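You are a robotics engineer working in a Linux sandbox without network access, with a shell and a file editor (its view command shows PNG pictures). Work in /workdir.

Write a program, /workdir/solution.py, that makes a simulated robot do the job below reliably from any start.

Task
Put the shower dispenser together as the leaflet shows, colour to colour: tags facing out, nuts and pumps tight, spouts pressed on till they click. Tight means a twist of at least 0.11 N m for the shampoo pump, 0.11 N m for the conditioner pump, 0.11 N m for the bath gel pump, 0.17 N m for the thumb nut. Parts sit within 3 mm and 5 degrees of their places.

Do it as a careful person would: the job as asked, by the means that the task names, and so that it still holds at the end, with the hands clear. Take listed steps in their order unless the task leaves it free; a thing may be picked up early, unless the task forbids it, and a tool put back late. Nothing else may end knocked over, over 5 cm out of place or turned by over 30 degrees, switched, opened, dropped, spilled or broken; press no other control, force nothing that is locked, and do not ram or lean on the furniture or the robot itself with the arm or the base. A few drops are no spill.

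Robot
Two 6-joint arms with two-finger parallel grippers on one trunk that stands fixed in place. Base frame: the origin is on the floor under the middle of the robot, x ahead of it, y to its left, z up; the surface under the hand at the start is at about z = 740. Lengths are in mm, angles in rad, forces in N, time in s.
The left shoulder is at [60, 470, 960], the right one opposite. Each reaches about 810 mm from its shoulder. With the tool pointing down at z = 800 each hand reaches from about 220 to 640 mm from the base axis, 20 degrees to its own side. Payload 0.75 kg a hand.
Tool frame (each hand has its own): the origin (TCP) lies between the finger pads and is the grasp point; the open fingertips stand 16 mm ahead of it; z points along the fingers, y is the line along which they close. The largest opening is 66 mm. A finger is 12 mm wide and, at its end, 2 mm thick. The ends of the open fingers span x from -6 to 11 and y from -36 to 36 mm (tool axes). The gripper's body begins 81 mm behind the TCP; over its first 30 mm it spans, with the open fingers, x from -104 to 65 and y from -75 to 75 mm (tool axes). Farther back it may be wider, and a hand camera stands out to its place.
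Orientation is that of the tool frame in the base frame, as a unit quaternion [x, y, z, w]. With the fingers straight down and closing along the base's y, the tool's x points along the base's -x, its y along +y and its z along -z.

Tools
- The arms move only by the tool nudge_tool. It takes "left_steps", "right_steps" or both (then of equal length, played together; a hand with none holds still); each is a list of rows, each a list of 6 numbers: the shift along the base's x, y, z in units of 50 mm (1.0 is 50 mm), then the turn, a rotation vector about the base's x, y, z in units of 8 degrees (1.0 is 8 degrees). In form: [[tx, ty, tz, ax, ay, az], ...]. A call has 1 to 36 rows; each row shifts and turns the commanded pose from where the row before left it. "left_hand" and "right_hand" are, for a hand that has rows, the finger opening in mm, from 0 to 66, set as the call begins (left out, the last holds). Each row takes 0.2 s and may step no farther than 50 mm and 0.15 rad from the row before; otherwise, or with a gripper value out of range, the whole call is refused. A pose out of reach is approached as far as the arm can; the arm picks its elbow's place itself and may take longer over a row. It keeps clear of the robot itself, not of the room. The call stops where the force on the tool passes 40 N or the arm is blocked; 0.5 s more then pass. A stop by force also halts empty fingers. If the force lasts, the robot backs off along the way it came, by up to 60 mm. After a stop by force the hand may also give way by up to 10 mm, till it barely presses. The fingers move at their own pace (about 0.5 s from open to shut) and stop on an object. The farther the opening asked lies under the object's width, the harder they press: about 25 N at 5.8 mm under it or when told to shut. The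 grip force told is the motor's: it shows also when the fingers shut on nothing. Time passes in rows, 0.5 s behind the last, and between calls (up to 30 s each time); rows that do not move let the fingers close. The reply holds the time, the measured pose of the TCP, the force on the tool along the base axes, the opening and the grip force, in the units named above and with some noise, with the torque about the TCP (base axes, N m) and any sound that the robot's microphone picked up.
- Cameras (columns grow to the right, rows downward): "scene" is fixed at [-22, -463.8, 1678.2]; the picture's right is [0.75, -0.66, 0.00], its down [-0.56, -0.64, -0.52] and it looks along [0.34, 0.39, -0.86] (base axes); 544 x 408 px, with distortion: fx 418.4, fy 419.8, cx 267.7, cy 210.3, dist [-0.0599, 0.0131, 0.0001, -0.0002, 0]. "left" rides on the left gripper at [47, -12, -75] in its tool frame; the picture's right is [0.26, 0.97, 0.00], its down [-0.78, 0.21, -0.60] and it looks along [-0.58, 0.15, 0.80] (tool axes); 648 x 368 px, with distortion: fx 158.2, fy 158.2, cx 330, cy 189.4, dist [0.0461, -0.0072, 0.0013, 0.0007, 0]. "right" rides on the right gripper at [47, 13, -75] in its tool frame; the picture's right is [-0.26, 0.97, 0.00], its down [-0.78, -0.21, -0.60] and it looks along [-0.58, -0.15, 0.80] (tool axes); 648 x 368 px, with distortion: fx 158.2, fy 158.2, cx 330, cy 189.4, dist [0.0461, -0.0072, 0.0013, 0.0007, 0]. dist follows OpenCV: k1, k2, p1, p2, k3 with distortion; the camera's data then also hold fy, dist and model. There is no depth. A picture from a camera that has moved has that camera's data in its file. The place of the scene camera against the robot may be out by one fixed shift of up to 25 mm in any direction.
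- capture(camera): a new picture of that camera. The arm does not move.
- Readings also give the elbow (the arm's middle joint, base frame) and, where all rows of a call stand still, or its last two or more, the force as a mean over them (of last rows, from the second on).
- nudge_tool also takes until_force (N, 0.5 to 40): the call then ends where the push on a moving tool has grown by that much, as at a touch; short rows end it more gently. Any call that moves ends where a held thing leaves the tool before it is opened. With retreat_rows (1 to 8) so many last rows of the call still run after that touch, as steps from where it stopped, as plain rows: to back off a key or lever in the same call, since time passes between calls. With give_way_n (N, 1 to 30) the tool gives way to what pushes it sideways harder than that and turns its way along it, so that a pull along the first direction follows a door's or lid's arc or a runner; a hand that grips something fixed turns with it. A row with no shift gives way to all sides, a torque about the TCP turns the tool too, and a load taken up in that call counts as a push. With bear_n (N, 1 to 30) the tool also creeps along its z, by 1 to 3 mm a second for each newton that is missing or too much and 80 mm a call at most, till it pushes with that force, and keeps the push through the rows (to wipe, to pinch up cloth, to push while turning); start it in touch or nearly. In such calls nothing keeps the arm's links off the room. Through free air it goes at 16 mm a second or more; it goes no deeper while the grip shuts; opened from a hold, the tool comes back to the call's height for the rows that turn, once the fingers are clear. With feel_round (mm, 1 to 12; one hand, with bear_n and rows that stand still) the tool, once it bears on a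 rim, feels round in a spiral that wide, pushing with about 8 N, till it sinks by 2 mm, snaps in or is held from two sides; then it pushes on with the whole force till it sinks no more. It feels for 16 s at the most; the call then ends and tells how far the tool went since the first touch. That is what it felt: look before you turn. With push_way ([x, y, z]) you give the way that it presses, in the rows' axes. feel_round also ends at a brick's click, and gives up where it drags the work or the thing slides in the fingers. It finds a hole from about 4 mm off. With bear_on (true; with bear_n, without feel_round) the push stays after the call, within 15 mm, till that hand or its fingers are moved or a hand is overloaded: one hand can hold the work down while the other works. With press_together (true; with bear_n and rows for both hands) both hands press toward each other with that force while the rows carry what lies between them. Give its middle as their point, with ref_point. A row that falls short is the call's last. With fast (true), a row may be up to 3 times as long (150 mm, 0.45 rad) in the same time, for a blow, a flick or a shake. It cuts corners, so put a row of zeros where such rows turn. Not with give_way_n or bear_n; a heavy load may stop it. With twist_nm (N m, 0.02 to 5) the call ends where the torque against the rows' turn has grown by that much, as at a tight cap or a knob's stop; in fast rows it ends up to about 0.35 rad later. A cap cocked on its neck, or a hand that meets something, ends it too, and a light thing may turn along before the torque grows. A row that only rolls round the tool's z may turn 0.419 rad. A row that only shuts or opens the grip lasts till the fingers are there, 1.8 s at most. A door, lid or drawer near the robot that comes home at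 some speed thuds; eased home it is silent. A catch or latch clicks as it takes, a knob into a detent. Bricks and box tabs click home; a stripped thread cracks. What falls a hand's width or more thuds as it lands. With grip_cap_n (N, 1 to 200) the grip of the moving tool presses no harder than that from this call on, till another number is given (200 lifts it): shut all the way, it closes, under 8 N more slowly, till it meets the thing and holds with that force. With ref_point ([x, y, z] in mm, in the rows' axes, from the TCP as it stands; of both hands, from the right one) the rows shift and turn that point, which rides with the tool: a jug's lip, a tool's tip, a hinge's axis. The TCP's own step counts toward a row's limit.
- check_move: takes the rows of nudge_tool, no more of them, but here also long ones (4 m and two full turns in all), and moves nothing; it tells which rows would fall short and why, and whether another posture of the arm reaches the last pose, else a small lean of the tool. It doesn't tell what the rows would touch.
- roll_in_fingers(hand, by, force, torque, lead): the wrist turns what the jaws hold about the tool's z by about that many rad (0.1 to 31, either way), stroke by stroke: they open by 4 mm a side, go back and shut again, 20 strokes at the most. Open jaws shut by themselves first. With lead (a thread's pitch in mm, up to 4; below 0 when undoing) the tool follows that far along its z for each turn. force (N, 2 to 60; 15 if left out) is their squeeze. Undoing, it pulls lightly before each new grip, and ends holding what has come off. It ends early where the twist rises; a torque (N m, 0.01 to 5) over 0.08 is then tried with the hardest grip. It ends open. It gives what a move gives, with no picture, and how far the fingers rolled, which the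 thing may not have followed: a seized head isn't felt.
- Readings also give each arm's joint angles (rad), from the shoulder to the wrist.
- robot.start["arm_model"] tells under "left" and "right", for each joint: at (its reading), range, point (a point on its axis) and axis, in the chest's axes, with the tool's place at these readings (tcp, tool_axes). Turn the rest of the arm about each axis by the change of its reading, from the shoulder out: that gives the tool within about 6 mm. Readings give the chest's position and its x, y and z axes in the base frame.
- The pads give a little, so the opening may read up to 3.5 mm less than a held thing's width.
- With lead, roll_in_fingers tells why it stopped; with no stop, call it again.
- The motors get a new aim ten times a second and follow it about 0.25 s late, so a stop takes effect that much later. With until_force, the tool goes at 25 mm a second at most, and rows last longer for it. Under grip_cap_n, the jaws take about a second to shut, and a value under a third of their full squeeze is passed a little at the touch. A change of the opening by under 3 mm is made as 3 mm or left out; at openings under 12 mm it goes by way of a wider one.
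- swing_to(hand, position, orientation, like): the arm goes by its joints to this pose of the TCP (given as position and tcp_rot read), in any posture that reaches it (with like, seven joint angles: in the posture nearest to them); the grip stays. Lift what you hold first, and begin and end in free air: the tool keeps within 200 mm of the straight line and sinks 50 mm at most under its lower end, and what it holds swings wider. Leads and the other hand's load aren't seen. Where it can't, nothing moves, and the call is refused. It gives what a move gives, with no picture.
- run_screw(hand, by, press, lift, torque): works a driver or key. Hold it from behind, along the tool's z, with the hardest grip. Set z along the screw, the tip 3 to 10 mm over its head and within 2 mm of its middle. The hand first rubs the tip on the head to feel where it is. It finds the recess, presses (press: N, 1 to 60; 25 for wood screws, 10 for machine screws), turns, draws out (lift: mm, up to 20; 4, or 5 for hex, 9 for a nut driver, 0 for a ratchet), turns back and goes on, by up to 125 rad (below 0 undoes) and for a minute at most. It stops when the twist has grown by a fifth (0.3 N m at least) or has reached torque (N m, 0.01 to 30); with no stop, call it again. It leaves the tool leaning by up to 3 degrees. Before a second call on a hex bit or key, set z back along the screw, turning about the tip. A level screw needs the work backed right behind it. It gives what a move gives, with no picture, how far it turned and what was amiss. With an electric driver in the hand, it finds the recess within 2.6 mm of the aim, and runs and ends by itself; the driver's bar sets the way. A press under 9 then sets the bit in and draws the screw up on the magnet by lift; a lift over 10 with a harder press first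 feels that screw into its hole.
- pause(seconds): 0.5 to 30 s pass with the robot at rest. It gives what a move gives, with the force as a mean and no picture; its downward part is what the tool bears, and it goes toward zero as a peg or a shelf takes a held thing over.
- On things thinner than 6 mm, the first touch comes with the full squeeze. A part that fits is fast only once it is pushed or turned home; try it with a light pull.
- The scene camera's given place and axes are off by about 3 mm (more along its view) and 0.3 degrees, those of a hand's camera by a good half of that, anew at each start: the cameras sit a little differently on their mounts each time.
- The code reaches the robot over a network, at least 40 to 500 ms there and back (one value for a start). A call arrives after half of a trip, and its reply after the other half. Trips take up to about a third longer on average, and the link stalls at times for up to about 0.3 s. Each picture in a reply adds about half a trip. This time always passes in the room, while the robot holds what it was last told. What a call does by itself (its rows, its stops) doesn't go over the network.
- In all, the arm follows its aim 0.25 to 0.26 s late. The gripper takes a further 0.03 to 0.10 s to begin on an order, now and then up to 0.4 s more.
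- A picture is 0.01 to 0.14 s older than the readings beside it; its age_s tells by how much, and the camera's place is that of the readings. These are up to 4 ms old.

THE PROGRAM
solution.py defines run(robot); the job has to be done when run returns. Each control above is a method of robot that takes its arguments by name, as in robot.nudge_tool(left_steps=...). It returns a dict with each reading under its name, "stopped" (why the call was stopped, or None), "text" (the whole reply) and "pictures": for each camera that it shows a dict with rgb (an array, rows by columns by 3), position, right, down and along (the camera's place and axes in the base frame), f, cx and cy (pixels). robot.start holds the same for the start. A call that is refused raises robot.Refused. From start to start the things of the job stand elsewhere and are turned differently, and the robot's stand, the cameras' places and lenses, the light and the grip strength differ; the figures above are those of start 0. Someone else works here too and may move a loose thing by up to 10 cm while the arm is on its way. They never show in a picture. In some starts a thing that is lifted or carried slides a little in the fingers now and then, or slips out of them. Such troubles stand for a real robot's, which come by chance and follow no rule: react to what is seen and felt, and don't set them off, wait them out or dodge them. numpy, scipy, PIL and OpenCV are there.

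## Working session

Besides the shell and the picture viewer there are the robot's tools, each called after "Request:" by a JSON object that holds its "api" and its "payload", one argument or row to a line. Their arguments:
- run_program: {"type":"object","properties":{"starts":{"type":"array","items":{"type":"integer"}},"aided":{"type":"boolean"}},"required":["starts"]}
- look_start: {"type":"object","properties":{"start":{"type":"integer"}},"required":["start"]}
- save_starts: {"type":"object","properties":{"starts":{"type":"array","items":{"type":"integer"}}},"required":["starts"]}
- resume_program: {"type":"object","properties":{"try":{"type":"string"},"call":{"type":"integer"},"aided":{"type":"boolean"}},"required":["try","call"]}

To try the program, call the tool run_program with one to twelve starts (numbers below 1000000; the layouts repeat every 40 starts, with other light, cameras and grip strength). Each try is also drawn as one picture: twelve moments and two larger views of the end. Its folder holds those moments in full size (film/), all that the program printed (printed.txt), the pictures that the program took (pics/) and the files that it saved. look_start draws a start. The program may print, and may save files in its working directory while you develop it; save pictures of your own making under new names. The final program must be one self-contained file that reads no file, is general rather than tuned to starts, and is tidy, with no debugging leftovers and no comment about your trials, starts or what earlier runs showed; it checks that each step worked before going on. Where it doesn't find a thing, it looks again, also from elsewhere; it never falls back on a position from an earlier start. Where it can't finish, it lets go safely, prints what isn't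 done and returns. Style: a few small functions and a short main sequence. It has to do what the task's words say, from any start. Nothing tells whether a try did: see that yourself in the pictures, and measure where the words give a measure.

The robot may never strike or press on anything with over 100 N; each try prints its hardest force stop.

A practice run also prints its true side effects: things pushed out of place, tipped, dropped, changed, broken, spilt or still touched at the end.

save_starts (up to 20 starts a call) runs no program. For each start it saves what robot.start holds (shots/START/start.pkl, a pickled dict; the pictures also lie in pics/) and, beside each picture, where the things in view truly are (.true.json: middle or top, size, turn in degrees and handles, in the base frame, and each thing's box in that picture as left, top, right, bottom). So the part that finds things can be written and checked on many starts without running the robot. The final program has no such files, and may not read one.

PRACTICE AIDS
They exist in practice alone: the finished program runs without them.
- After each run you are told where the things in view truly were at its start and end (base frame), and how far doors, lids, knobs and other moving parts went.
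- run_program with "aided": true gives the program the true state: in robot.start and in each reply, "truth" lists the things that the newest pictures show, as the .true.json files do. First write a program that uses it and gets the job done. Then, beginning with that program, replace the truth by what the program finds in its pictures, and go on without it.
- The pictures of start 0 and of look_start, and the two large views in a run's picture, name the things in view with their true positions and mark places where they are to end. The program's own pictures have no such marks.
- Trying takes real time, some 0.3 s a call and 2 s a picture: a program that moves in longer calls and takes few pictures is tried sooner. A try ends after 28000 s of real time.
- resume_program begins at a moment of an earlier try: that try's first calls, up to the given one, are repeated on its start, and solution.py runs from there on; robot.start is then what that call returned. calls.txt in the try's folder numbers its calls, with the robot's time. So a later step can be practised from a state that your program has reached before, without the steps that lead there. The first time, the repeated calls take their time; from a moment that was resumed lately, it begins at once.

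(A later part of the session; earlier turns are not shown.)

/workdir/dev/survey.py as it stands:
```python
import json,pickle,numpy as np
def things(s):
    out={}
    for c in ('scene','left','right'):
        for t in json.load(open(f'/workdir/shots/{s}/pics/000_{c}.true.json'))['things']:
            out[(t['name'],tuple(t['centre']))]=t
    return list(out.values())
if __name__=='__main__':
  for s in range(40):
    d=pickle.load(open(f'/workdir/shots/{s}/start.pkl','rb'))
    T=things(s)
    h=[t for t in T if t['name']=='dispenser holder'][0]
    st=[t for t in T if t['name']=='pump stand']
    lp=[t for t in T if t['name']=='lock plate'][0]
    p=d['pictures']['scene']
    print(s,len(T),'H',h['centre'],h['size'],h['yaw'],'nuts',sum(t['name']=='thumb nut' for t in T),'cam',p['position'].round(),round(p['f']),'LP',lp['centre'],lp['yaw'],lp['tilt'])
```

```bash
cd /workdir; cat src/c_vision.py src/d_arm.py
```

```text
from b_models import *  # DEV

# ---------------------------------------------------------------- fitting shapes to pictures


class Picture:
    """One picture, with the camera's pose as it was given and the things known to stand in the way."""

    def __init__(self, data):
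        rgb = data["rgb"].astype(np.float32)
        self.size = np.array(rgb.shape[1::-1])
        self.focal = np.array([data["f"], data.get("fy", data["f"])])
        self.centre = np.array([data["cx"], data["cy"]]) - 0.5
        self.dist = np.array(data.get("dist", np.zeros(5)), float)
        self.soft = cv2.GaussianBlur(rgb, (0, 0), 0.6)
        self.linear = cv2.GaussianBlur((rgb / 255) ** 2.2 * 255, (0, 0), 0.6)
        u, _, v = np.linalg.svd(np.array([data["right"], data["down"], data["along"]], float).T)
        self.given = shift(*data["position"])
        self.given[:3, :3] = u @ v
        self.screens = []

    def pixels(self, points):
        """Where points of the camera's frame show."""
        z = np.maximum(points[..., 2], 1e-3)
        x, y = points[..., 0] / z, points[..., 1] / z
        r = np.minimum(x * x + y * y, 6.5)
        k1, k2, p1, p2 = self.dist[:4]
        g = 1 + k1 * r + k2 * r * r
        xy = np.stack([x * g + 2 * p1 * x * y + p2 * (r + 2 * x * x), y * g + p1 * (r + 2 * y * y) + 2 * p2 * x * y], -1)
        return np.clip(xy * self.focal + self.centre, -9e3, 9e3)

    def rays(self, pixels):
        xy = ((np.asarray(pixels, float) - self.centre) / self.focal).reshape(-1, 1, 2)
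        xy = cv2.undistortPointsIter(xy, np.eye(3), self.dist, None, None, (3, 30, 1e-8))[:, 0]
        return unit(np.c_[xy, np.ones(len(xy))])

    def shows(self, points, screens=None, border=3):
        """Which points of the camera's frame are in the picture and not hidden."""
        uv = self.pixels(points)
        ok = (points[:, 2] > 10) & np.all((uv > border) & (uv < self.size - 1 - border), 1)
        reach, rays = norm(points, axis=1), unit(points)
        for model, pose in self.screens if screens is None else screens:
            near = ok & (norm(np.cross(rays, apply(pose, model.centre)), axis=1) < model.radius)
            if near.any():
                ok[near] = model.cast(inv(pose)[:3, 3], rays[near] @ pose[:3, :3])[0] > reach[near] - 1
        return ok


def sample(image, pixels):
    return cv2.remap(image, pixels.astype(np.float32), None, cv2.INTER_LINEAR, borderMode=cv2.BORDER_REPLICATE)


def likeness(colours, material):
    """For rows of colours taken across an edge: a number that falls where the material ends."""
    r, g, b = np.moveaxis(colours, -1, 0)
    light = r + g + b + 15
    level = light.mean(-1, keepdims=True)
    if material == "black":
        return -light / level
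    if material == "white":
        return 3 * b / level
    if material == "bright":
        return -np.cumsum(norm(np.diff(colours, axis=-2, prepend=colours[..., :1, :]), axis=-1), -1) / level
    return {"green": 2 * (g - r), "pink": 2 * (r + b - 2 * g), "yellow": r + g - 2 * b}.get(material, 3 * (b - r)) / light


def visible_outline(picture, model, pose, screens=None):
    """Outline of a model at `pose` in the camera's frame: its points, pixels, normals and materials."""
    i, out, material = model.outline(inv(pose)[:3, 3])
    points, out = apply(pose, model.points[i]), out @ pose[:3, :3].T
    uv = picture.pixels(points)
    along = unit(picture.pixels(points + model.tangent[i] @ pose[:3, :3].T * 0.1) - uv)
    normal = along[:, ::-1] * [1, -1]
    normal *= np.sign(np.sum(normal * (picture.pixels(points + out * 0.1) - uv), 1))[:, None]
    keep = np.unique(np.c_[(uv / 1.5).round(), normal.round()], axis=0, return_index=True)[1]
    aside = out * norm(points, axis=1)[:, None] * 2 / picture.focal[0]
    for s in (-1, 1):
        keep = keep[picture.shows((points + s * aside)[keep], screens)]
    return model.points[i[keep]], uv[keep], normal[keep], material[keep]


def nearest_edges(picture, uv, normal, material, reach):
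    """Along each normal: how far off the best edge of that material lies, and how sure it is (0 to 1)."""
    steps = np.arange(-reach - 1.5, reach + 1.6, 0.5)
    line = uv[:, None] + normal[:, None] * steps[:, None]
    beside = (normal[:, ::-1] * [0.8, -0.8])[:, None]
    soft, linear = (sum(sample(image, line + s * beside) for s in (-1, 0, 1)) / 3 for image in (picture.soft, picture.linear))
    like = np.zeros(soft.shape[:2])
    for m in set(material):
        like[material == m] = likeness(soft[material == m], m)
    slope = norm(linear[:, 1:-3] - linear[:, 3:-1] + linear[:, :-4] - linear[:, 4:], axis=2)
    peak = (slope[:, 1:-1] >= slope[:, :-2]) & (slope[:, 1:-1] > slope[:, 2:])
    steps = steps[3:-3]
    score = np.where(peak, np.minimum(like[:, 1:-5] - like[:, 5:-1], 0.6), 0) * np.exp(-0.5 * (steps / reach) ** 2)
    row, best = np.arange(len(uv)), score.argmax(1)
    a, b, c = (slope[row, best + k] for k in range(3))
    offset = steps[best] + np.clip(0.25 * (a - c) / np.minimum(a - 2 * b + c, -1e-6), -0.25, 0.25)
    return offset, np.clip((score[row, best] - 0.04) / 0.12, 0, 1)


class Fit:
    """The pose that lays a model's outline on the edges of one or more views.

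    A view is (picture, pose of the reference frame in the camera's, screens); `spread` is how far
    the guess may be off along and about its own axes.
    """

    def __init__(self, views, model, guess, spread, reaches=(6, 4, 3, 2)):
        self.pose, self.share, self.count, self.information = guess, 0.0, 0, np.zeros((6, 6))
        x, prior = np.zeros(6), np.diag(1 / np.square(spread))
        for reach in reaches:
            pairs, sure = [], []
            for picture, frame, screens in views:
                points, uv, normal, material = visible_outline(picture, model, frame @ guess @ pose_of(x), screens)
                if len(uv):
                    offset, weight = nearest_edges(picture, uv, normal, material, reach)
                    pairs.append((picture, frame @ guess, points, uv + normal * offset[:, None], normal))
                    sure.extend(weight)
            if len(sure) < 8:
                return
            for softness in (0.5, 0.35, 0.25):
                miss = self.misses(pairs, x)
                slopes = np.array([(self.misses(pairs, x + e * 1e-4) - miss) / 1e-4 for e in np.eye(6)])
                weight = np.array(sure) / (1 + (miss / (reach * softness)) ** 2) * 2 / reach ** 2
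                information = slopes * weight @ slopes.T
                x -= np.linalg.solve(information + prior, slopes @ (weight * miss) + prior @ x)
        hit = (np.array(sure) > 0) & (abs(self.misses(pairs, x)) < 1.2)
        self.pose, self.share, self.count, self.information = guess @ pose_of(x), hit.mean(), hit.sum(), information

    @staticmethod
    def misses(pairs, x):
        step = pose_of(x)
        return np.concatenate([np.sum((picture.pixels(apply(pose @ step, points)) - edge) * normal, 1)
                               for picture, pose, points, edge, normal in pairs])
from c_vision import *  # DEV

# ---------------------------------------------------------------- calibration and arm control


JITTER = np.array([1.2, 1.8, 2.5, 2.5, 3, 3.5]) / 1000


class Trouble(Exception):
    """A step that did not work."""


class Calibration:
    """Kalman filter over what the joint readings hide, with the holder as its landmark.

    For each arm: six joint offsets, six droops under weight and the camera's shift and turn on its
    mount. Then the holder's x, y and yaw.
    """

    PART = {"left": slice(0, 18), "right": slice(18, 36)}

    def __init__(self):
        arm = np.r_[np.array([1.2, 1.2, 1.2, 2.5, 1.5, 2.5]) * DEG, np.array([0, 0.08, 0.2, 0.4, 0.5, 0]) * DEG,
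                    [0.7] * 3, [0.15 * DEG] * 3]
        self.x = np.zeros(39)
        self.cov = np.diag(np.r_[arm, arm, 15, 15, 3 * DEG] ** 2)

    def holder(self, x=None):
        return on_table(*(self.x if x is None else x)[36:])

    def bend(self, side, q, x=None):
        own = (self.x if x is None else x)[self.PART[side]]
        return own[:6] + own[6:12] * weight_torque(q)

    def mount(self, arm, x=None):
        return arm.mount @ pose_of((self.x if x is None else x)[self.PART[arm.side]][12:])

    def camera(self, arm, q, x=None):
        return forward(arm.side, q + self.bend(arm.side, q, x)) @ self.mount(arm, x)

    def learn(self, arm, q, fit):
        """Take in a fit of the holder in the camera's frame."""
        def miss(x):
            return six_of(inv(self.camera(arm, q, x) @ fit.pose) @ self.holder(x))
        noise = inv(fit.information + np.eye(6) * 1e-6) * 3 + np.diag(np.r_[[0.3] * 3, [0.1 * DEG] * 3] ** 2)
        x = self.x
        for _ in range(2):
            now = miss(x)
            slopes = np.array([(miss(x + e * 1e-5) - now) / 1e-5 for e in np.eye(len(x))]).T
            gain = self.cov @ slopes.T @ inv(slopes @ self.cov @ slopes.T + noise)
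            x = self.x - gain @ (now + slopes @ (self.x - x))
        note('learn', arm.side, fit.share, fit.count, 'before', miss(self.x) / [1, 1, 1, DEG, DEG, DEG], 'holder', x[36:] / [1, 1, DEG])  # DEV
        self.x, self.cov = x, self.cov - gain @ slopes @ self.cov


class Arm:
    """Moves one arm through joint angles, allowing for the slack that friction leaves in each joint."""

    def __init__(self, robot, side, calibration):
        self.robot, self.side, self.calibration = robot, side, calibration
        self.sounds, self.held, self.in_hand = "", None, None
        self.take(robot.start)
        self.aim = self.q + self.sag(self.q)
        self.heading = np.zeros(6)
        self.slack = np.c_[np.zeros(6), np.ones(6)]
        self.slack_cov = np.array([np.diag([0.003, 0.2]) ** 2] * 6)
        self.mount = inv(forward(side, self.q)) @ Picture(robot.start["pictures"][side]).given
        self.given_mount, self.pictures = self.mount.copy(), 0

    def take(self, reply):
        side = self.side
        q = np.delete(reply[side + "_joint angles"], 2) * ([1] * 6 if side == "right" else [-1, 1, 1, -1, 1, -1])
        read = shift(*reply[side + "_position"])
        read[:3, :3] = Rotation.from_quat(reply[side + "_tcp_rot"]).as_matrix()
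        fine = inverse(side, moved(read, gap(read, forward(side, q)) * [0, 0, 0, 0.5, 0.5, 0.5]))
        self.q = q if fine is None or abs(fine - q).max() > 0.05 else fine
        self.opening, self.grip = reply[side + "_gripper_width"], reply[side + "_grasp_force"]
        self.reply = reply

    def tool(self, q=None):
        q = self.q if q is None else q
        return forward(self.side, q + self.calibration.bend(self.side, q))

    def joints(self, tool, margin=0.03):
        """The joint readings at which the tool truly has this pose; None where it cannot."""
        q = inverse(self.side, tool)
        if q is not None:
            q = q - self.calibration.bend(self.side, q - self.calibration.x[Calibration.PART[self.side]][:6])
            if np.all((q > JOINT_LOW + margin) & (q < JOINT_HIGH - margin)):
                return q
        return None

    def play(self, q):
        return ([2.2, 10.5, 7.5, 2, 3.5, 3] + [0, 1.25, 0, 3, 3, 0] * abs(weight_torque(q))) / 1000

    def sag(self, q):
        return [0, -3.3, -1.2, -5, -5, 0] * weight_torque(q) / 1000

    def send(self, aims, opening=None, **options):
        poses = [forward(self.side, q) for q in [self.aim, *aims]]
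        rows = []
        for a, b in zip(poses, poses[1:]):
            step = gap(a, b)
            n = int(max(norm(step[:3]) / 49, norm(step[3:]) / 0.147)) + 1
            rows += [(step / n / [50, 50, 50, 8 * DEG, 8 * DEG, 8 * DEG]).tolist()] * n
        if opening is not None:
            options[self.side + "_hand"] = float(opening)
        for i in range(0, len(rows), 36):
            self.take(self.robot.nudge_tool(**{self.side + "_steps": rows[i:i + 36]}, **options))
            if self.reply["stopped"]:
                note('STOPPED', self.reply["stopped"])  # DEV
                self.aim = self.q + self.sag(self.q) + self.slack[:, 0]
                raise Trouble(f"the {self.side} arm was stopped: {self.reply['stopped']}")
        self.aim = np.array(aims[-1])

    def follow(self, path, free=True, **options):
        """Go through joint readings, one a row. In free air the outcome tells more about the slack."""
        start, aims = self.q, []
        for a, b in zip([start, *path], path):
            self.heading = np.where(abs(b - a) > 2e-4, np.sign(b - a), self.heading)
            aims.append(b + self.sag(b) + self.slack[:, 0] + self.slack[:, 1] * self.heading * self.play(b))
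        self.send(aims + aims[-1:], **options)
        if free:
            travel = min(abs(self.q - start).max(), 0.5)
            for j, (lag, play) in enumerate(zip(self.aim - self.q - self.sag(self.q), self.play(self.q))):
                cov = self.slack_cov[j] + np.diag([play * 0.15, 0.03]) ** 2 * (travel + 0.05)
                h = np.array([1, self.heading[j] * play])
                gain = cov @ h / (h @ cov @ h + JITTER[j] ** 2)
                self.slack[j] += gain * (lag - h @ self.slack[j])
                self.slack_cov[j] = cov - np.outer(gain, h @ cov)

    def line(self, goal, step=25.0, start=None):
        """Joint readings along the straight way to a pose."""
        start = self.tool() if start is None else start
        way = gap(start, goal)
        n = int(max(norm(way[:3]), norm(way[3:]) * 200) / step) + 1
        path = [self.joints(moved(start, way * k / n), -0.03) for k in range(1, n + 1)]
        if any(q is None for q in path):
            raise Trouble(f"the {self.side} arm cannot reach there")
        return path

    def sweep(self, a, b, step=42.0):
        """Joint readings from a to b, evenly spaced in the joints."""
        tools = [forward(self.side, a + (b - a) * t) for t in np.linspace(0, 1, 7)]
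        fastest = max(max(norm(g[:3]), norm(g[3:]) * 330) for g in map(gap, tools, tools[1:])) * 6
        return list(np.linspace(a, b, int(fastest / step) + 2)[1:])

    def settle(self, goal, within=0.8, tries=4):
        """Correct till the tool is that near to a pose."""
        for k in range(tries):
            miss = gap(self.tool(), goal)
            if norm(miss * [1, 1, 0.4, 30, 30, 30]) < within:
                break
            self.follow(self.line(goal))
        note('settle', k, gap(self.tool(), goal) / [1, 1, 1, DEG, DEG, DEG])  # DEV

    def jaws(self, opening, **options):
        self.send([self.aim] * 2, opening, **options)

    def look(self):
        picture = Picture(self.robot.capture(camera=self.side)["pictures"][self.side])
        self.pictures += 1
        mount = inv(forward(self.side, self.q)) @ picture.given
        self.given_mount = moved(self.given_mount, gap(self.given_mount, mount) / self.pictures)
        self.q = inverse(self.side, picture.given @ inv(self.given_mount))
        picture.arm, picture.q = self, self.q
        picture.screens = [(fingers(round(self.opening)), inv(self.mount))]
        return picture
```

```bash
cd /workdir; cat src/e_plan.py src/notes.py src/show.py src/exp0.py
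```

```text
from d_arm import *  # DEV

# ---------------------------------------------------------------- keeping clear

GRIPPER_BLOCKS = ((-19, 19, -76, 76, -99, -75), (-36, 19, -21, 21, -135, -88), (-112, -60, -25, 25, -136, -94),
                  (-60, -36, -12, 12, -135, -114), (19, 66, -28, 28, -94, -69), (-32, 32, -32, 32, -200, -135))
ROBOT_BASE = (-300, 168, -650, 650, 0, 833, 0)


def skin(corners, step=9.0):
    """Points all over the hull of some corners."""
    points = []
    for a, b, c in corners[ConvexHull(corners).simplices]:
        n = int(max(norm(a - b), norm(b - c), norm(c - a)) / step) + 1
        points += [a + (b - a) * i / n + (c - a) * j / n for i in range(n + 1) for j in range(n + 1 - i)]
    points = np.r_[corners, points]
    return points[np.unique((points / step * 1.3).round(), axis=0, return_index=True)[1]]


@lru_cache(None)
def gripper_skin(opening):
    wedge = np.r_[box(-4, 9, 0, 2.5, 16, 16), box(26, 26, 6, 29, -43, -56), box(-29, -29, 6, 29, -50, -58), box(-19, 19, 7, 28, -76, -76)]
    pair = [skin((wedge + [0, opening / 2, 0]) * [1, s, 1], 6.0) for s in (-1, 1)]
    return np.vstack(pair + [skin(box(*block), 12.0) for block in GRIPPER_BLOCKS])


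class Room:
    """The things that a hand has to keep off, as they stand now."""

    def __init__(self, things):
        placed = [(np.eye(4), ROBOT_BASE)] + [(t.pose, s) for t in things if t.pose is not None for s in t.solids]
        solids = np.array([s for _, s in placed], float)
        self.half, self.grown = (solids[:, 1:6:2] - solids[:, 0:6:2]) / 2, solids[:, 6]
        self.into = np.array([inv(pose @ shift(*c)) for (pose, _), c in zip(placed, solids[:, 0:6:2] + self.half)])

    def distances(self, points, which=slice(None)):
        into = self.into[which]
        out = np.maximum(abs(into[:, :3, :3] @ points.T + into[:, :3, 3:]) - self.half[which][:, :, None], 0)
        return np.hypot(np.maximum(np.hypot(out[:, 0], out[:, 1]) - self.grown[which][:, None], 0), out[:, 2])

    def distance(self, points, cap=40.0):
        """How far each point is from the nearest solid."""
        near = self.distances(points[::max(1, len(points) // 50)]).min(1) < cap + 30
        return self.distances(points, near).min(0, initial=cap)

    def clearance(self, arm, q, opening, load=None):
        """How far the hand, the forearm and a load (points in the tool's frame) stay from everything.

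        The fingertips count as farther off than they are, since they are meant to come close.
        """
        f = frames(arm.side, q + arm.calibration.bend(arm.side, q))
        hand = gripper_skin(2 * round(opening / 2))
        points = apply(f[6], hand)
        free = np.minimum(self.distance(points), points[:, 2] - TABLE)
        least = (free * np.interp(hand[:, 2], [-20, 5], [1, 5])).min()
        least = min(least, self.distances(np.linspace(f[2, :3, 3], f[3, :3, 3], 10)).min() - 38, 30)
        if load is not None:
            points = apply(f[6], load)
            least = min(least, self.distance(points).min(), points[:, 2].min() - TABLE)
        return least


def load_points(thing, in_hand):
    return apply(in_hand, thing.model.points[::max(1, len(thing.model.points) // 250)])


def raised(arm, q, height):
    """The same tool direction higher up, drawn in toward the shoulder where it would be too far."""
    tool = forward(arm.side, q)
    wrist = tool[:3, 3] - tool[:3, 2] * HAND - SHOULDER[arm.side] + height * UP
    inward = min(0, np.sqrt(max(598 ** 2 - wrist[2] ** 2, 150 ** 2)) - norm(wrist[:2])) * unit(wrist[:2])
    high = inverse(arm.side, shift(*inward, height) @ tool)
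    return None if high is None or abs(high - q).max() > 1.8 else np.clip(high, JOINT_LOW + 0.03, JOINT_HIGH - 0.03)


def home(arm):
    out = np.sign(SHOULDER[arm.side][1])
    return inverse(arm.side, shift(270, 540 * out, 1090) @ tool_down(0.3 * out))


def route(room, arm, start, goal, opening, thing=None, in_hand=None):
    """Joint readings, one a row, that lead clear of everything from start to goal; None if none do."""
    load = None if thing is None else load_points(thing, in_hand)
    ends = [(forward(arm.side, q)[:3, 3], room.clearance(arm, q, opening, load)) for q in (start, goal)]

    @lru_cache(None)
    def leg(a, b):
        rows, since = [], 0.0
        for q in arm.sweep(np.array(a), np.array(b), 10.5):
            tool, free = forward(arm.side, q), room.clearance(arm, q, opening, load)
            if free < min(16, *(0.7 * own + 0.06 * norm(tool[:3, 3] - at) - 1 for at, own in ends)):
                return None
            if isinstance(thing, Refill) and tilt_of(tool @ in_hand) > max(tilt_of(arm.tool(e) @ in_hand) for e in (start, goal)) + 0.2:
                return None
            since += 10.5
            if since >= min(42, 1.6 * free):
                rows, since = rows + [q], 0.0
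        return rows + [np.array(b)] * (since > 0)

    ways = []
    heights = (0, 45, 100, 170, 250)
    for up, down, by_home in product(heights, heights, (0, 1)):
        stops = [start] + [raised(arm, start, up)] * (up > 0) + [home(arm)] * by_home + [raised(arm, goal, down)] * (down > 0) + [goal]
        if all(q is not None for q in stops):
            ways.append((up + down + 600 * by_home, [tuple(q) for q in stops]))
    for _, stops in sorted(ways):
        if all(leg(a, b) is not None for a, b in zip(stops, stops[1:])):
            return sum((leg(a, b) for a, b in zip(stops, stops[1:])), [])
    return None


def strain(room, arm, tool, opening, rise):
    """What speaks against coming down by `rise` to a tool pose; infinite where it cannot be done."""
    path = []
    for height in (rise, rise / 2, 0, -8):
        path.append(arm.joints(shift(z=height) @ tool, 0.1))
        if path[-1] is None or abs(path[-1] - path[0]).max() > 1.0:
            return np.inf
    free = min(room.clearance(arm, q, opening) for q in path[:3])
    if free < 2.5:
        return np.inf
    low = np.min(path, 0)
    return 12 / free + 6 * max(0, 0.65 - low[2]) + 6 * max(0, 0.6 - low[4]) + 0.15 * abs(path[2][[3, 5]]).sum()


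def gape(width):
    return min(66, width + 16)


def best_transfer(room, arms, thing, start, goals, lift, drop):
    """The cheapest way for one hand to take a thing from a pose to one of some goals.

    Gives (cost, arm, tool in the thing's frame, width held, goal), or None.
    """
    best = (np.inf,)
    for (cost, grip, width), arm in product(sorted(thing.grips, key=lambda g: g[0]), arms):
        if cost + 0.8 > best[0]:
            break
        cost += strain(room, arm, start @ grip, gape(width), lift)
        for goal in goals:
            if cost + 0.4 < best[0]:
                best = min(best, (cost + strain(room, arm, goal @ grip, width + 10, drop), arm, grip, width, goal), key=lambda b: b[0])
    return best if np.isfinite(best[0]) else None
import numpy as np,time
np.set_printoptions(precision=2,suppress=True,linewidth=200)
STATE=dict(f=None,t=0,n=0,pic=-1)
def note(*a):
    s=' '.join(f'{x:.2f}' if isinstance(x,(float,np.floating)) else str(x) for x in a)
    if STATE['f']: print(f"[{STATE['n']} t{STATE['t']:.0f} p{STATE['pic']}]",s,file=STATE['f'],flush=True)
    else: print(s)
import pickle
class Logged:
    """wraps the robot; every call and its reply go to log.pkl"""
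    def __init__(s,robot):
        s._r=robot;s.start=robot.start;s.Refused=robot.Refused;s.f=open('log.pkl','wb');STATE['f']=open('notes.txt','w');s.truth={}
        s._keep('start',{},robot.start)
    def _keep(s,name,kw,r):
        import cv2
        STATE['t']=r.get('time',STATE['t'])
        if name=='capture': STATE['pic']+=1
        out={k:v for k,v in r.items() if k not in('pictures','arm_model')}
        if name=='capture': out['pictures']={c:{**p,'rgb':cv2.imencode('.png',p['rgb'],[cv2.IMWRITE_PNG_COMPRESSION,1])[1]} for c,p in r['pictures'].items()}
        pickle.dump(dict(name=name,kw=kw,r=out,n=STATE['n'],extra=STATE.pop('extra',None)),s.f);s.f.flush()
        s.last=r
    def __getattr__(s,name):
        def call(**kw):
            r=getattr(s._r,name)(**kw);STATE['n']+=1;s._keep(name,kw,r);return r
        return call
def load(run,start=None):
    import glob,cv2
    f=open(glob.glob(f'/workdir/runs/{int(run):03d}_start{"*" if start is None else start}/log.pkl')[0],'rb');L=[]
    try:
        while 1: L.append(pickle.load(f))
    except Exception: pass
    return L
def pics(L):
    out=[];r=None
    for l in L:
        if 'time' in l['r'] and 'left_position' in l['r']: r=l['r']
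        if l['name']=='capture': c=l['kw']['camera'];out.append(dict(cam=c,raw=l['r']['pictures'][c],r=r,truth=l['r'].get('truth'),n=l['n'],extra=l['extra']))
    return out
def pic(s):
    import cv2
    return {**s['raw'],'rgb':cv2.imdecode(s['raw']['rgb'],1)}
import sys; sys.path.insert(0,'/workdir/dev')
from c_vision import *
from mont import mont
import notes
def draw(p,items,scale=2,gamma=.7,rgb=None):
    im=cv2.resize((255*((p.soft if rgb is None else rgb)[...,::-1]/255)**gamma).astype(np.uint8),None,fx=scale,fy=scale,interpolation=cv2.INTER_CUBIC)
    for it in items:
        model,M=it[:2];col=it[2] if len(it)>2 else (0,0,255)
        _,uv,_,_=visible_outline(p,model,M,it[3] if len(it)>3 else None)
        for u,v in (uv+.5)*scale: im[int(v),int(u)]=col
    return im
if __name__=='__main__':
    # show.py RUN[_START] cols scale ids
    a=sys.argv;rs=a[1].split('_');P=notes.pics(notes.load(*rs));ids=[int(i) for i in a[4:]]
    mont([(255*(notes.pic(P[i])['rgb'][...,::-1]/255)**.8).astype(np.uint8) for i in ids],int(a[2]),'/workdir/view/a.png',float(a[3]),True,[str(i) for i in ids])
from d_arm import *
import sys; sys.path.insert(0,'/workdir/dev')
from survey import things
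TR={}
for t in things(3): TR[t['name']+('2' if t['name'] in TR else '')]=t
def tp(n,z=0): t=TR[n];return on_table(*t['centre'][:2],t['yaw']*DEG,z)
def go(arm,M,**k):
    q=arm.joints(M)
    if q is None: note('UNREACH',M[:3,3],inverse(arm.side,M));return False
    arm.follow(arm.sweep(arm.q,q),**k);note('go',gap(arm.tool(),M)/[1,1,1,DEG,DEG,DEG]);return True
def az(arm,p): d=np.array(p[:2])-SHOULDER[arm.side][:2];return np.arctan2(d[1],d[0])
def see_holder(arm,wide=False):
    cal=arm.calibration;p=arm.look();g=inv(cal.camera(arm,p.q))@cal.holder()
    fs=[Fit([(p,np.eye(4),None)],HOLDER,g@shift(dx,dy),[10,10,10,.06,.06,.06],(10,8,6,4,3,2) if wide else (4,3,2)) for dx,dy in ([(0,0),(12,0),(-12,0),(0,12),(0,-12)] if wide else [(0,0)])]
    f=max(fs,key=lambda f:f.share)
    if f.share>.55: cal.learn(arm,p.q,f)
    else: note('bad fit',f.share)
    return p
def mountcal(arm,ps):
    f=Fit([(p,np.eye(4),[]) for p in ps],fingers(round(arm.opening)),inv(arm.mount),[1.2]*3+[.002]*3,(10,6,4,3,2))
    note('mount',arm.mount[:3,3],inv(f.pose)[:3,3],f.share);arm.mount[:3,3]=inv(f.pose)[:3,3]

import pickle,notes
def checkpoint(name,cal,arms,**k):
    note('CHECKPOINT',name)
    pickle.dump((cal,[{k:v for k,v in a.__dict__.items() if k not in('robot','calibration','reply')} for a in arms],k),open(f'/workdir/view/state_{name}.pkl','wb'))
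def restore(name,robot):
    cal,ds,k=pickle.load(open(f'/workdir/view/state_{name}.pkl','rb'));arms=[]
    for d in ds:
        a=Arm.__new__(Arm);a.__dict__.update(d);a.robot=robot;a.calibration=cal;a.take(robot.pause(seconds=.5));arms.append(a)
    return cal,*arms
def calibrate(robot):
    cal=Calibration();H=tp('dispenser holder');cal.x[36:]=*H[:2,3],yaw_of(H);cal.cov[36:,36:]*=1e-3
    L,R=[Arm(robot,s,cal) for s in('left','right')]
    for arm,s in((L,1),(R,-1)):
        go(arm,shift(300,s*400,1060)@tool_down(0));ps=[arm.look()]
        a=az(arm,H[:3,3])
        for k,(d,z,lean,dy,dw) in enumerate([(70,200,15,0,0),(50,170,10,55,0),(90,180,30,45,45),(70,180,30,0,0),(50,170,10,-55,0),(90,180,30,-45,-45)]):
            w=a+dw*DEG;M=shift(H[0,3]-d*np.cos(a+dy*DEG),H[1,3]-d*np.sin(a+dy*DEG),TABLE+z)@tool_down(a+dy*DEG,lean*DEG,w)
            if go(arm,M):
                if k==0: mountcal(arm,ps+[arm.look()])
                see_holder(arm,k<3)
        note(arm.slack.T*[[1000],[1]])
        note(cal.x[cal.PART[arm.side]]/np.r_[[DEG]*12,1,1,1,[DEG]*3])
        go(arm,shift(300,s*400,1060)@tool_down(0))
    return cal,L,R
U=np.array([1,1,1,DEG,DEG,DEG])
NAME=dict(green='shampoo',pink='conditioner',yellow='bath gel')
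def truth(robot,n): return [(t['centre'],t['yaw'],t['tilt']) for t in (robot.last.get('truth') or {'things':[]})['things'] if t['name']==n] if isinstance(robot.last.get('truth'),dict) else [(t['centre'],t['yaw'],t['tilt']) for t in robot.last.get('truth') or [] if t['name']==n]
def locate(arm,model,P,spread=(4,4,1,.01,.01,.05)):
    p=arm.look();f=Fit([(p,inv(arm.calibration.camera(arm,p.q)),None)],model,P,spread,(8,6,4,3,2));note('locate',f.share,f.count,six_of(inv(P)@f.pose)/U);return f.pose
def inhand(arm,model,G,p=None,spread=(3,1.5,3,.04,.04,.02)):
    p=p or arm.look();f=Fit([(p,inv(arm.calibration.mount(arm)),None)],model,G,spread,(10,6,4,3,2));note('inhand',f.share,f.count,six_of(inv(G)@f.pose)/U);return f.pose
def force(arm): return np.array(arm.reply[arm.side+'_wrist_force']),np.array(arm.reply[arm.side+'_moment']),[l for l in arm.reply['text'].split('\n') if not l.startswith(('left','right','time','chest'))]
def pick(arm,model,P,grasp,opening,lift,spread=(4,4,1,.01,.01,.05),**k):
    go(arm,shift(z=max(0,1000-arm.tool()[2,3]))@arm.tool());M=P@grasp
    go(arm,shift(z=1000-M[2,3])@M,opening=66);arm.follow(arm.line(shift(z=40)@M));P=locate(arm,model,P,spread);M=P@grasp
    arm.follow(arm.line(shift(z=22)@M,10),opening=opening);arm.settle(shift(z=22)@M,1.5);arm.follow(arm.line(M,10));arm.settle(M);G=inv(arm.tool())@P;arm.jaws(0,**k);note('grip',arm.opening,arm.grip,gap(M,arm.tool())/U)
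    arm.follow(arm.line(shift(z=lift)@arm.tool(),10));note(force(arm),arm.slack.T*[[1000],[1]]);return inhand(arm,model,G)
def descend(arm,M,z0,zs):
    for z in zs:
        arm.follow(arm.line(shift(z=z)@M,3,start=shift(z=z0)@M),free=False);z0=z;note('z',z,gap(M,arm.tool())/U,*force(arm))
def place(arm,model,G,rel,rim,name):
    cal=arm.calibration;M=cal.holder()@rel@inv(G);top=max(M[2,3]+150,950) if 'refill' in name else 950
    arm.follow(arm.line(shift(z=top-arm.tool()[2,3])@arm.tool()));go(arm,shift(z=top-M[2,3])@M)
    arm.follow(arm.line(shift(z=rim+20)@M));p=arm.look();G=inhand(arm,model,G,p);p.screens.append((model,inv(cal.mount(arm))@G))
    f=Fit([(p,inv(cal.camera(arm,p.q)),None)],HOLDER,cal.holder(),[2,2,2,.005,.005,.005]);note('holder',f.share,f.count,six_of(inv(cal.holder())@f.pose)/U)
    M=f.pose@rel@inv(G);arm.follow(arm.line(shift(z=rim+6)@M,5));arm.settle(shift(z=rim+6)@M);arm.look()
    descend(arm,M,rim+6,[rim,rim-4,rim-8,0,-4]);arm.look();note(truth(arm.robot,name))
    arm.follow([arm.q],free=False);arm.jaws(min(66,arm.opening+14));arm.follow(arm.line(shift(z=50)@arm.tool()));arm.look();note('END',name,truth(arm.robot,name),truth(arm.robot,'dispenser holder'),(cal.holder()@rel)[:3,3])
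```

```bash
cd /workdir; cat src/exp1.py src/exp.py
```

```text
from exp0 import *
import exp0
from e_plan import *
class W: pass
def world(cal,st):
    TR.clear()
    for t in things(st): TR[t['name']+('2' if t['name'] in TR else '')]=t
    w={}
    w['holder']=Holder('dispenser holder',holder_shape(),step=2.5)
    for c,n in NAME.items():
        w['tag'+c]=Tag(n+' tag',tag_shape(c),shift(BAY[c],CLIP,8));w['refill'+c]=Refill(n+' refill',refill_shape(c),shift(BAY[c],ROW,8))
        w['pump'+c]=Pump(n+' pump',pump_shape(c),shift(BAY[c],ROW,135));w['spout'+c]=Spout(n+' spout',spout_shape(c),shift(BAY[c],ROW,161))
    w['plate']=Plate('lock plate',plate_shape(),shift(0,ROW,122));w['nut']=Nut('thumb nut',nut_shape(),shift(-POST,ROW,128));w['nut2']=Nut('thumb nut2',nut_shape(),shift(POST,ROW,128))
    for k,t in w.items():
        if t.name in TR: t.pose=tp(t.name,{Tag:5,Plate:12}.get(type(t),0))
        if isinstance(t,Spout) and t.pose is not None: t.pose=t.pose@shift(y=13)
        if isinstance(t,Pump): t.pose=None
    w['holder'].pose=cal.holder()
    return w
def travel(w,arm,M,opening=None,skip=()):
    room=Room([t for t in w.values() if t is not arm.held and t not in skip]);q=M if len(M)==6 else arm.joints(M)
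    r=route(room,arm,arm.q,q,max(arm.opening,opening or 0),arm.held,arm.in_hand);arm.follow(r,opening=opening)
def seen(w,arm,p,t,spread):
    C=inv(arm.calibration.camera(arm,p.q));sc=p.screens+[(o.model,C@o.pose) for o in w.values() if o is not t and o.pose is not None and o is not arm.held]
    f=Fit([(p,C,sc)],t.model,t.pose,spread,(8,6,4,3,2));note('seen',t.name,f.share,f.count,six_of(inv(t.pose)@f.pose)/U);return f.pose
def take(w,arms,t,lift=35,**k):
    import time;t0=time.time();room=Room([o for o in w.values() if o is not t]);H=w['holder'].pose
    cost,arm,grip,width,goal=best_transfer(room,arms,t,t.pose,[H@t.place@s for s in t.alike],lift,t.entry+20);rel=inv(H)@goal
    note('PLAN',t.name,cost,arm.side,'lean',180-tilt_of(grip)/DEG,width,time.time()-t0)
    travel(w,arm,shift(z=lift)@t.pose@grip,66);t.pose=seen(w,arm,arm.look(),t,(4,4,1,.01,.01,.05) if not isinstance(t,Pump) else (2,4,4,.05,.02,.001));M=t.pose@grip
    arm.follow(arm.line(shift(z=20)@M,10),opening=gape(width));arm.settle(shift(z=20)@M,2);arm.follow(arm.line(M,10));arm.settle(M,1.2);G=inv(arm.tool())@t.pose;arm.jaws(0,**k);note('grip',arm.opening,arm.grip,gap(M,arm.tool())/U)
    arm.follow(arm.line(shift(z=lift)@arm.tool(),10));note(force(arm),arm.slack.T[0]*1000);arm.held=t;arm.in_hand=inhand(arm,t.model,G);note(truth(arm.robot,t.name.strip('2')));return arm,rel
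def hover(w,arm,rel):
    t=arm.held;H=w['holder'];travel(w,arm,shift(z=t.entry+20)@H.pose@rel@inv(arm.in_hand))
    p=arm.look();arm.in_hand=inhand(arm,t.model,arm.in_hand,p);p.screens.append((t.model,inv(arm.calibration.mount(arm))@arm.in_hand))
    M=seen(w,arm,p,H,[2,2,2,.005,.005,.005])@rel@inv(arm.in_hand);arm.follow(arm.line(shift(z=t.entry+6)@M,5));arm.settle(shift(z=t.entry+6)@M);arm.look();note(truth(arm.robot,t.name.strip('2')));return M
def leave(w,arm,rel):
    t=arm.held;arm.look();arm.follow([arm.q],free=False);arm.jaws(min(66,arm.opening+12));arm.follow(arm.line(shift(z=25)@arm.tool()));arm.held=None;t.pose=w['holder'].pose@rel
    seen(w,arm,arm.look(),t,(3,3,5,.03,.03,.03));note('END',t.name,truth(arm.robot,t.name.strip('2')),truth(arm.robot,'dispenser holder'),t.pose[:3,3])
def save(name,cal,arms,w):
    hs=[(a.held,a.in_hand) for a in arms];checkpoint(name,cal,arms,poses={k:t.pose for k,t in w.items()})
def back(name,robot,st):
    cal,L,R=restore(name,robot);w=world(cal,st)
    for k,p in pickle.load(open(f'/workdir/view/state_{name}.pkl','rb'))[2].get('poses',{}).items():
        if k in w: w[k].pose=p
    for a in(L,R):
        h=getattr(a,'held',None);a.held=h and [t for t in w.values() if t.name==h.name][0];a.in_hand=getattr(a,'in_hand',None)
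    return cal,L,R,w
def seat(w,arm,M,pitch=2.2):
    e=arm.held.entry;H=w['holder'].pose
    for dx,dy in sorted(product(range(-2,3),repeat=2),key=lambda d:norm(d))[:13]:
        N=shift(*(H[:3,:2]@[dx,dy]*pitch))@M
        if dx or dy:
            arm.follow(arm.line(shift(z=8)@arm.tool(),8));arm.follow(arm.line(shift(z=e+4)@N,5));arm.settle(shift(z=e+4)@N)
        descend(arm,N,e+4,[max(e-10,0)])
        if arm.tool()[2,3]-N[2,3]<e-4.5: break
    note('seat',dx,dy);descend(arm,N,max(e-10,0),[-4]);return N
from exp1 import *
def run(robot):
    cal,L,R=calibrate(robot);w=world(cal,3)
    for k in('taggreen','tagpink','tagyellow','refillgreen','refillpink','refillyellow','plate'):
        t=w[k];arm,rel=take(w,[L],t);M=hover(w,arm,rel);seat(w,arm,M);leave(w,arm,rel)
    save('plate',cal,(L,R),w)
    t=w['nut'];arm,rel=take(w,[L],t);M=hover(w,arm,rel);save('nuthover',cal,(L,R),w)
    descend(arm,M,16,[12,9,6,3]);arm.look();note(truth(robot,'thumb nut'))
    for k in range(3):
        arm.take(robot.roll_in_fingers(hand='left',by=12,force=20,torque=.22,lead=1));note(gap(M,arm.tool())/U,arm.opening,force(arm));arm.look();note(truth(robot,'thumb nut'))
```

```bash
cd /workdir; ls runs/015_start3 runs/015_start3/film; cut -c1-220 runs/015_start3/notes.txt | grep -v ' z ' | head -150
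```

```text
runs/015_start3:
calls.txt
film
film.png
log.pkl
notes.txt
pics
printed.txt
solution.py

runs/015_start3/film:
00_0s.png
01_21s.png
02_40s.png
03_60s.png
04_78s.png
05_95s.png
06_123s.png
07_149s.png
08_177s.png
09_209s.png
10_246s.png
11_276s.png
[1 t4 p-1] go [ 0.    0.8   3.5  -0.3  -0.44 -0.11]
[3 t7 p0] go [-0.52 -0.08  2.4  -0.32 -0.01 -0.11]
[4 t7 p1] mount [ 48.3  -13.36 -75.53] [ 45.65 -13.22 -73.89] 0.86
[5 t7 p2] learn left 0.94 920 before [-7.77  3.16 -2.87  0.55  1.49 -1.25] holder [391.98 -29.98 -88.  ]
[6 t12 p2] go [-1.15 -1.1  -0.85  0.11 -0.18 -0.07]
[7 t12 p3] learn left 0.97 896 before [ 1.41  0.01  0.58 -0.08  0.12  0.05] holder [391.96 -29.91 -88.  ]
[8 t14 p3] go [-0.91  0.64 -0.    0.16 -0.27 -0.25]
[9 t14 p4] learn left 0.95 971 before [-0.33  0.72 -0.63  0.09  0.05  0.09] holder [391.95 -29.91 -88.  ]
[10 t18 p4] go [-1.51 -0.86  0.3  -0.12  0.51 -0.26]
[11 t18 p5] learn left 0.94 915 before [ 0.19 -0.5  -0.13 -0.17 -0.03 -0.09] holder [391.91 -29.91 -87.99]
[12 t21 p5] go [-0.44 -0.98  0.36  0.38  0.39  0.11]
[13 t21 p6] learn left 0.89 782 before [ 0.33  0.32 -0.99 -0.06 -0.17  0.12] holder [391.89 -29.86 -87.99]
[14 t24 p6] go [-0.52 -0.09  0.83  0.15  0.47 -0.14]
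[15 t24 p7] learn left 0.91 689 before [ 1.09 -0.98 -1.49 -0.4  -0.28  0.06] holder [391.85 -29.79 -88.  ]
[15 t24 p7] [[ 2.54  1.79 -9.64 -3.84  8.19  4.18]
 [ 1.2   1.17  1.18  1.3   1.15  1.18]]
[15 t24 p7] [ 0.    0.54  0.19  1.2   0.76  0.94  0.   -0.03 -0.11 -0.19  0.    0.   -0.22 -0.51  0.02  0.1  -0.02 -0.  ]
[16 t28 p7] go [ 0.38 -0.84  1.75 -0.16 -0.13  0.  ]
[17 t30 p7] go [-0.7  -0.4   1.6  -0.   -0.36 -0.06]
[19 t33 p8] go [ 0.64 -0.08  3.3  -0.02 -0.08  0.18]
[20 t33 p9] mount [ 47.58  12.58 -75.75] [ 46.36  12.92 -76.23] 0.86
[21 t33 p10] learn right 0.96 937 before [-0.82 -0.1   0.89  0.04  0.41  0.73] holder [391.86 -29.77 -88.  ]
[22 t37 p10] go [-0.41  0.34 -0.1   0.11 -0.04  0.13]
[23 t37 p11] learn right 0.88 774 before [ 0.33  0.97 -0.52 -0.34  0.25  0.13] holder [391.86 -29.77 -88.  ]
[24 t40 p11] go [-0.17  0.   -1.32  0.15  0.51 -0.2 ]
[25 t40 p12] learn right 0.91 722 before [ 0.48 -1.38 -0.99 -0.43 -0.17 -0.01] holder [391.79 -29.76 -88.02]
[26 t44 p12] go [ 0.43 -0.11 -0.34  0.14 -0.24 -0.12]
[27 t44 p13] learn right 0.95 942 before [-0.28 -0.46  0.15 -0.45  0.21  0.13] holder [391.76 -29.72 -88.04]
[28 t47 p13] go [ 0.41  0.35  0.44 -0.08  0.1  -0.1 ]
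[29 t47 p14] learn right 0.96 896 before [-0.03  0.62  0.28 -0.08  0.14  0.08] holder [391.74 -29.75 -88.04]
[30 t50 p14] go [ 0.29  0.35  0.18 -0.11 -0.17 -0.04]
[31 t50 p15] learn right 0.96 1024 before [ 0.04 -0.01 -0.47 -0.33  0.08  0.13] holder [391.69 -29.77 -88.05]
[31 t50 p15] [[-0.11 -0.5  -3.64 -0.85  3.24  0.26]
 [ 1.07  1.05  1.27  1.21  0.93  1.15]]
[31 t50 p15] [-0.31 -0.01  0.25  0.47 -0.48 -1.17  0.   -0.03  0.02 -0.07 -0.01  0.   -0.25 -0.29 -0.29  0.11  0.12  0.1 ]
[32 t54 p15] go [-0.19 -0.19  1.42  0.16 -0.23  0.12]
[32 t54 p15] PLAN shampoo tag 1.47 left lean 0.00 5 0.13
[34 t58 p16] seen shampoo tag 0.48 51 [ 3.83 -0.38  0.07  0.03  0.    0.04]
[35 t60 p16] settle 0 [-1.58  0.66  0.75  0.06  0.38 -0.01]
[37 t63 p16] settle 1 [-0.63  0.66  0.2   0.07  0.31  0.06]
[38 t64 p16] grip 3.50 24.40 [-0.17 -0.46 -0.4  -0.02 -0.27 -0.13]
[39 t66 p16] (array([-0.7,  0.4, -4. ]), array([-0.06, -0.14,  0.01]), []) [ 3.03 -5.52 -9.95 -4.95 12.35  4.81]
[40 t66 p17] inhand 0.54 44 [-2.42  0.4  -0.21 -0.38 -0.28 -0.66]
[40 t66 p17] [([421.0, 357.0, 798.0], -112.0, 1)]
[42 t71 p18] inhand 0.91 77 [-2.81 -0.17 -0.48  0.57 -0.27  0.4 ]
[42 t71 p18] seen dispenser holder 0.92 470 [-0.05 -0.67 -1.13  0.07  0.02 -0.13]
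[44 t74 p18] settle 1 [ 0.29  0.25 -0.28 -0.04  0.    0.07]
[45 t74 p19] [([344.0, 43.0, 784.0], -88.0, 1)]
[46 t77 p19] seat 0 0
[52 t84 p21] seen shampoo tag 0.98 57 [ 0.42  0.02 -1.48  0.34  0.16  0.55]
[52 t84 p21] END shampoo tag [([344.0, 42.0, 765.0], -88.0, 0)] [([392.0, -30.0, 809.0], -88.0, 0)] [344.16  43.66 748.  ]
[52 t84 p21] PLAN conditioner tag 1.11 left lean 0.00 5 0.01
[54 t88 p22] seen conditioner tag 0.90 97 [-1.54 -0.54 -0.1  -0.35  0.    0.42]
[55 t89 p22] settle 0 [ 0.86 -0.23  0.95  0.01  0.16 -0.  ]
[58 t93 p22] settle 2 [-0.71  0.16 -0.11 -0.02  0.15 -0.01]
[59 t95 p22] grip 3.50 23.80 [ 0.41 -0.07  0.31 -0.02 -0.19 -0.04]
[60 t96 p22] (array([ 0.1, -0.3, -3.8]), array([-0.09, -0.09,  0.04]), []) [ 3.12 -7.28 -8.01 -6.2  13.9   4.96]
[61 t96 p23] inhand 0.63 51 [ 0.28  0.12  0.26 -0.09  0.61 -0.13]
[61 t96 p23] [([360.0, 214.0, 798.0], -112.0, 0)]
[63 t101 p24] inhand 0.86 70 [-0.24 -0.05 -0.18  0.12 -0.53  0.3 ]
[63 t101 p24] seen dispenser holder 0.98 375 [-0.15 -0.   -0.96  0.16 -0.1  -0.14]
[64 t103 p24] settle 0 [-0.2   0.36 -0.75 -0.03  0.24  0.23]
[65 t103 p25] [([347.0, -33.0, 784.0], -89.0, 0)]
[66 t105 p25] seat 0 0
[72 t112 p27] seen conditioner tag 0.81 72 [ 0.16 -0.12 -0.46 -0.2   0.1  -0.29]
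[72 t112 p27] END conditioner tag [([346.0, -32.0, 765.0], -88.0, 0)] [([392.0, -30.0, 809.0], -88.0, 0)] [346.71 -31.3  748.  ]
[72 t112 p27] PLAN bath gel tag 1.99 left lean 20.00 5 0.01
[74 t116 p28] seen bath gel tag 0.88 108 [-2.34 -0.83  0.11 -0.74 -0.01 -0.23]
[75 t118 p28] settle 0 [-0.87  0.97  0.9   0.65  0.24 -0.02]
[76 t120 p28] settle 0 [ 0.4   0.69  0.44  0.39 -0.02 -0.  ]
[77 t121 p28] grip 3.50 23.90 [ 0.3  -1.1  -0.65 -0.36 -0.25  0.03]
[78 t123 p28] (array([-0.6, -0.4, -3.5]), array([-0.07, -0.13,  0.08]), []) [ 3.27 -6.1  -9.18 -4.68 14.74  2.53]
[79 t123 p29] inhand 0.87 82 [ 0.34 -0.61 -0.22 -0.03  0.01 -0.01]
[79 t123 p29] [([390.0, 285.0, 797.0], -112.0, 1)]
[81 t128 p30] inhand 0.85 81 [ 0.18 -0.15 -0.71 -0.11 -0.37 -0.58]
[81 t128 p30] seen dispenser holder 0.86 324 [-0.02 -0.05  0.16  0.19 -0.02 -0.02]
[86 t135 p30] settle 3 [-0.83 -0.86  0.5  -0.09  0.18 -0.19]
[87 t135 p31] [([349.0, -107.0, 784.0], -87.0, 1)]
[88 t137 p31] seat 0 0
[94 t144 p33] seen bath gel tag 0.97 95 [ 0.45  0.1  -0.04 -0.14  0.12  0.48]
[94 t144 p33] END bath gel tag [([349.0, -108.0, 765.0], -88.0, 0)] [([392.0, -30.0, 809.0], -88.0, 0)] [ 349.27 -106.26  748.  ]
[94 t144 p33] PLAN shampoo refill 0.91 left lean 0.00 24 0.12
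[96 t149 p34] seen shampoo refill 0.90 137 [-3.5  -2.5  -1.32  0.24  0.52  0.26]
[97 t150 p34] settle 0 [ 1.27 -0.08  0.05 -0.01 -0.47 -0.18]
[99 t153 p34] settle 1 [-0.04 -0.02  0.2   0.08 -0.02 -0.12]
[100 t155 p34] grip 22.40 24.20 [ 1.24 -0.58  0.5  -0.14 -0.05  0.2 ]
[101 t156 p34] (array([-0.1,  0. , -6.4]), array([-0.02, -0.17,  0.01]), []) [  2.38 -10.13  -4.05  -5.44   7.81   3.58]
[102 t156 p35] inhand 0.94 137 [-0.4   0.25 -2.89 -0.75 -0.05 -1.1 ]
[102 t156 p35] [([530.0, 308.0, 839.0], -106.0, 1)]
[104 t162 p36] inhand 0.70 106 [ 2.2   0.94  0.08  0.5  -0.95 -0.83]
[104 t162 p36] seen dispenser holder 0.85 249 [-0.67  0.01 -1.02  0.13 -0.06  0.01]
[109 t168 p36] settle 3 [ 0.62 -0.35 -0.29 -0.04  0.1   0.09]
[110 t168 p37] [([394.0, 46.0, 845.0], 177.0, 1)]
[114 t175 p37] settle 1 [-0.13 -0.66  0.22 -0.07 -0.05  0.01]
[117 t179 p37] settle 0 [ 0.12  0.38 -0.98  0.06  0.    0.19]
[120 t184 p37] settle 0 [ 0.53 -0.39  0.5  -0.19  0.12  0.04]
[127 t193 p37] settle 3 [ 0.4  -0.26  1.32 -0.02 -0.08 -0.14]
[131 t199 p37] settle 1 [-0.25 -0.12 -1.47  0.12  0.1   0.09]
[134 t204 p37] settle 0 [ 0.38  0.01  1.21 -0.11 -0.05 -0.02]
[138 t210 p37] settle 1 [-0.22 -0.12  0.11 -0.14 -0.09 -0.03]
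[145 t219 p37] settle 3 [-0.09 -0.49  0.11  0.03  0.02  0.24]
[152 t229 p37] settle 3 [ 1.41 -0.46  2.63 -0.16 -0.4   0.07]
[156 t235 p37] settle 1 [ 0.21 -0.49  1.43 -0.06 -0.12 -0.01]
[163 t244 p37] settle 3 [ 0.46 -0.92 -0.38  0.13  0.08 -0.16]
[164 t246 p37] seat 0 2
[170 t253 p39] seen shampoo refill 0.25 31 [ 0.47  0.04 -0.08  0.03  0.29 -0.32]
[170 t253 p39] END shampoo refill [([396.0, -20.0, 790.0], -178.0, 97)] [([392.0, -30.0, 809.0], -88.0, 0)] [395.13  45.39 748.  ]
[170 t253 p39] PLAN conditioner refill 2.68 left lean 40.00 24 0.01
[172 t256 p40] seen conditioner refill 0.94 193 [ 2.91 -1.74 -0.87 -0.14  0.06  0.3 ]
[173 t258 p40] settle 0 [-0.54 -1.    2.78 -0.14 -0.27 -0.29]
[175 t261 p40] settle 1 [-0.3  -0.88  1.11  0.14 -0.   -0.14]
[176 t263 p40] grip 22.40 24.00 [ 0.11  0.78 -0.8  -0.01 -0.11 -0.02]
[177 t264 p40] (array([ 0.5, -0.2, -6.3]), array([-0.05, -0.12, -0.04]), []) [  2.23   8.67 -31.55  -4.88  12.12   4.59]
[178 t264 p41] inhand 0.95 215 [ 0.12 -0.82  1.02  0.19  0.25 -0.16]
[178 t264 p41] [([550.0, -18.0, 837.0], 81.0, 1)]
[180 t268 p42] inhand 0.73 165 [ 6.36  2.34 -1.01  0.61 -3.26 -0.07]
[180 t268 p42] seen dispenser holder 0.89 155 [ 0.23 -0.44 -1.02  0.11 -0.09  0.11]
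[184 t276 p42] STOPPED stopped in row 3 (left hand): the force on the tool passed its limit at 41 N (the readings are from after the stop); the commanded pose is now the measured one
[184 t276 p42] Traceback (most recent call last):
  File "solution.py", line 5, in run
    try: exp.run(notes.Logged(robot))
         ~~~~~~~^^^^^^^^^^^^^^^^^^^^^
  File "/workdir/src/exp.py", line 5, in run
    t=w[k];arm,rel=take(w,[L],t);M=hover(w,arm,rel);seat(w,arm,M);leave(w,arm,rel)
                                   ~~~~~^^^^^^^^^^^
  File "/workdir/src/exp1.py", line 36, in hover
    M=seen(w,arm,p,H,[2,2,2,.005,.005,.005])@rel@inv(arm.in_hand);arm.follow(arm.line(shift(z=t.entry+6)@M,5));arm.settle(shift(z=t.entry+6)@M);arm.look();note(truth(arm.robot,t.name.strip('2')));return M
                                                                                                               ~~~~~~~~~~^^^^^^^^^^^^^^^^^^^^^^
  File "/workdir/src/d_arm.py", line 154, in settle
    self.follow(self.line(goal))
    ~~~~~~~~~~~^^^^^^^^^^^^^^^^^
  File "/workdir/src/d_arm.py", line 122, in follow
    self.send(aims + aims[-1:], **options)
    ~~~~~~~~~^^^^^^^^^^^^^^^^^^^^^^^^^^^^^
  File "/workdir/src/d_arm.py", line 113, in send
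    raise Trouble(f"the {self.side} arm was stopped: {self.reply['stopped']}")
d_arm.Trouble: the left arm was stopped: stopped in row 3 (left hand): the force on the tool passed its limit at 41 N (the readings are from after the stop); the commanded pose is now the measured one
```

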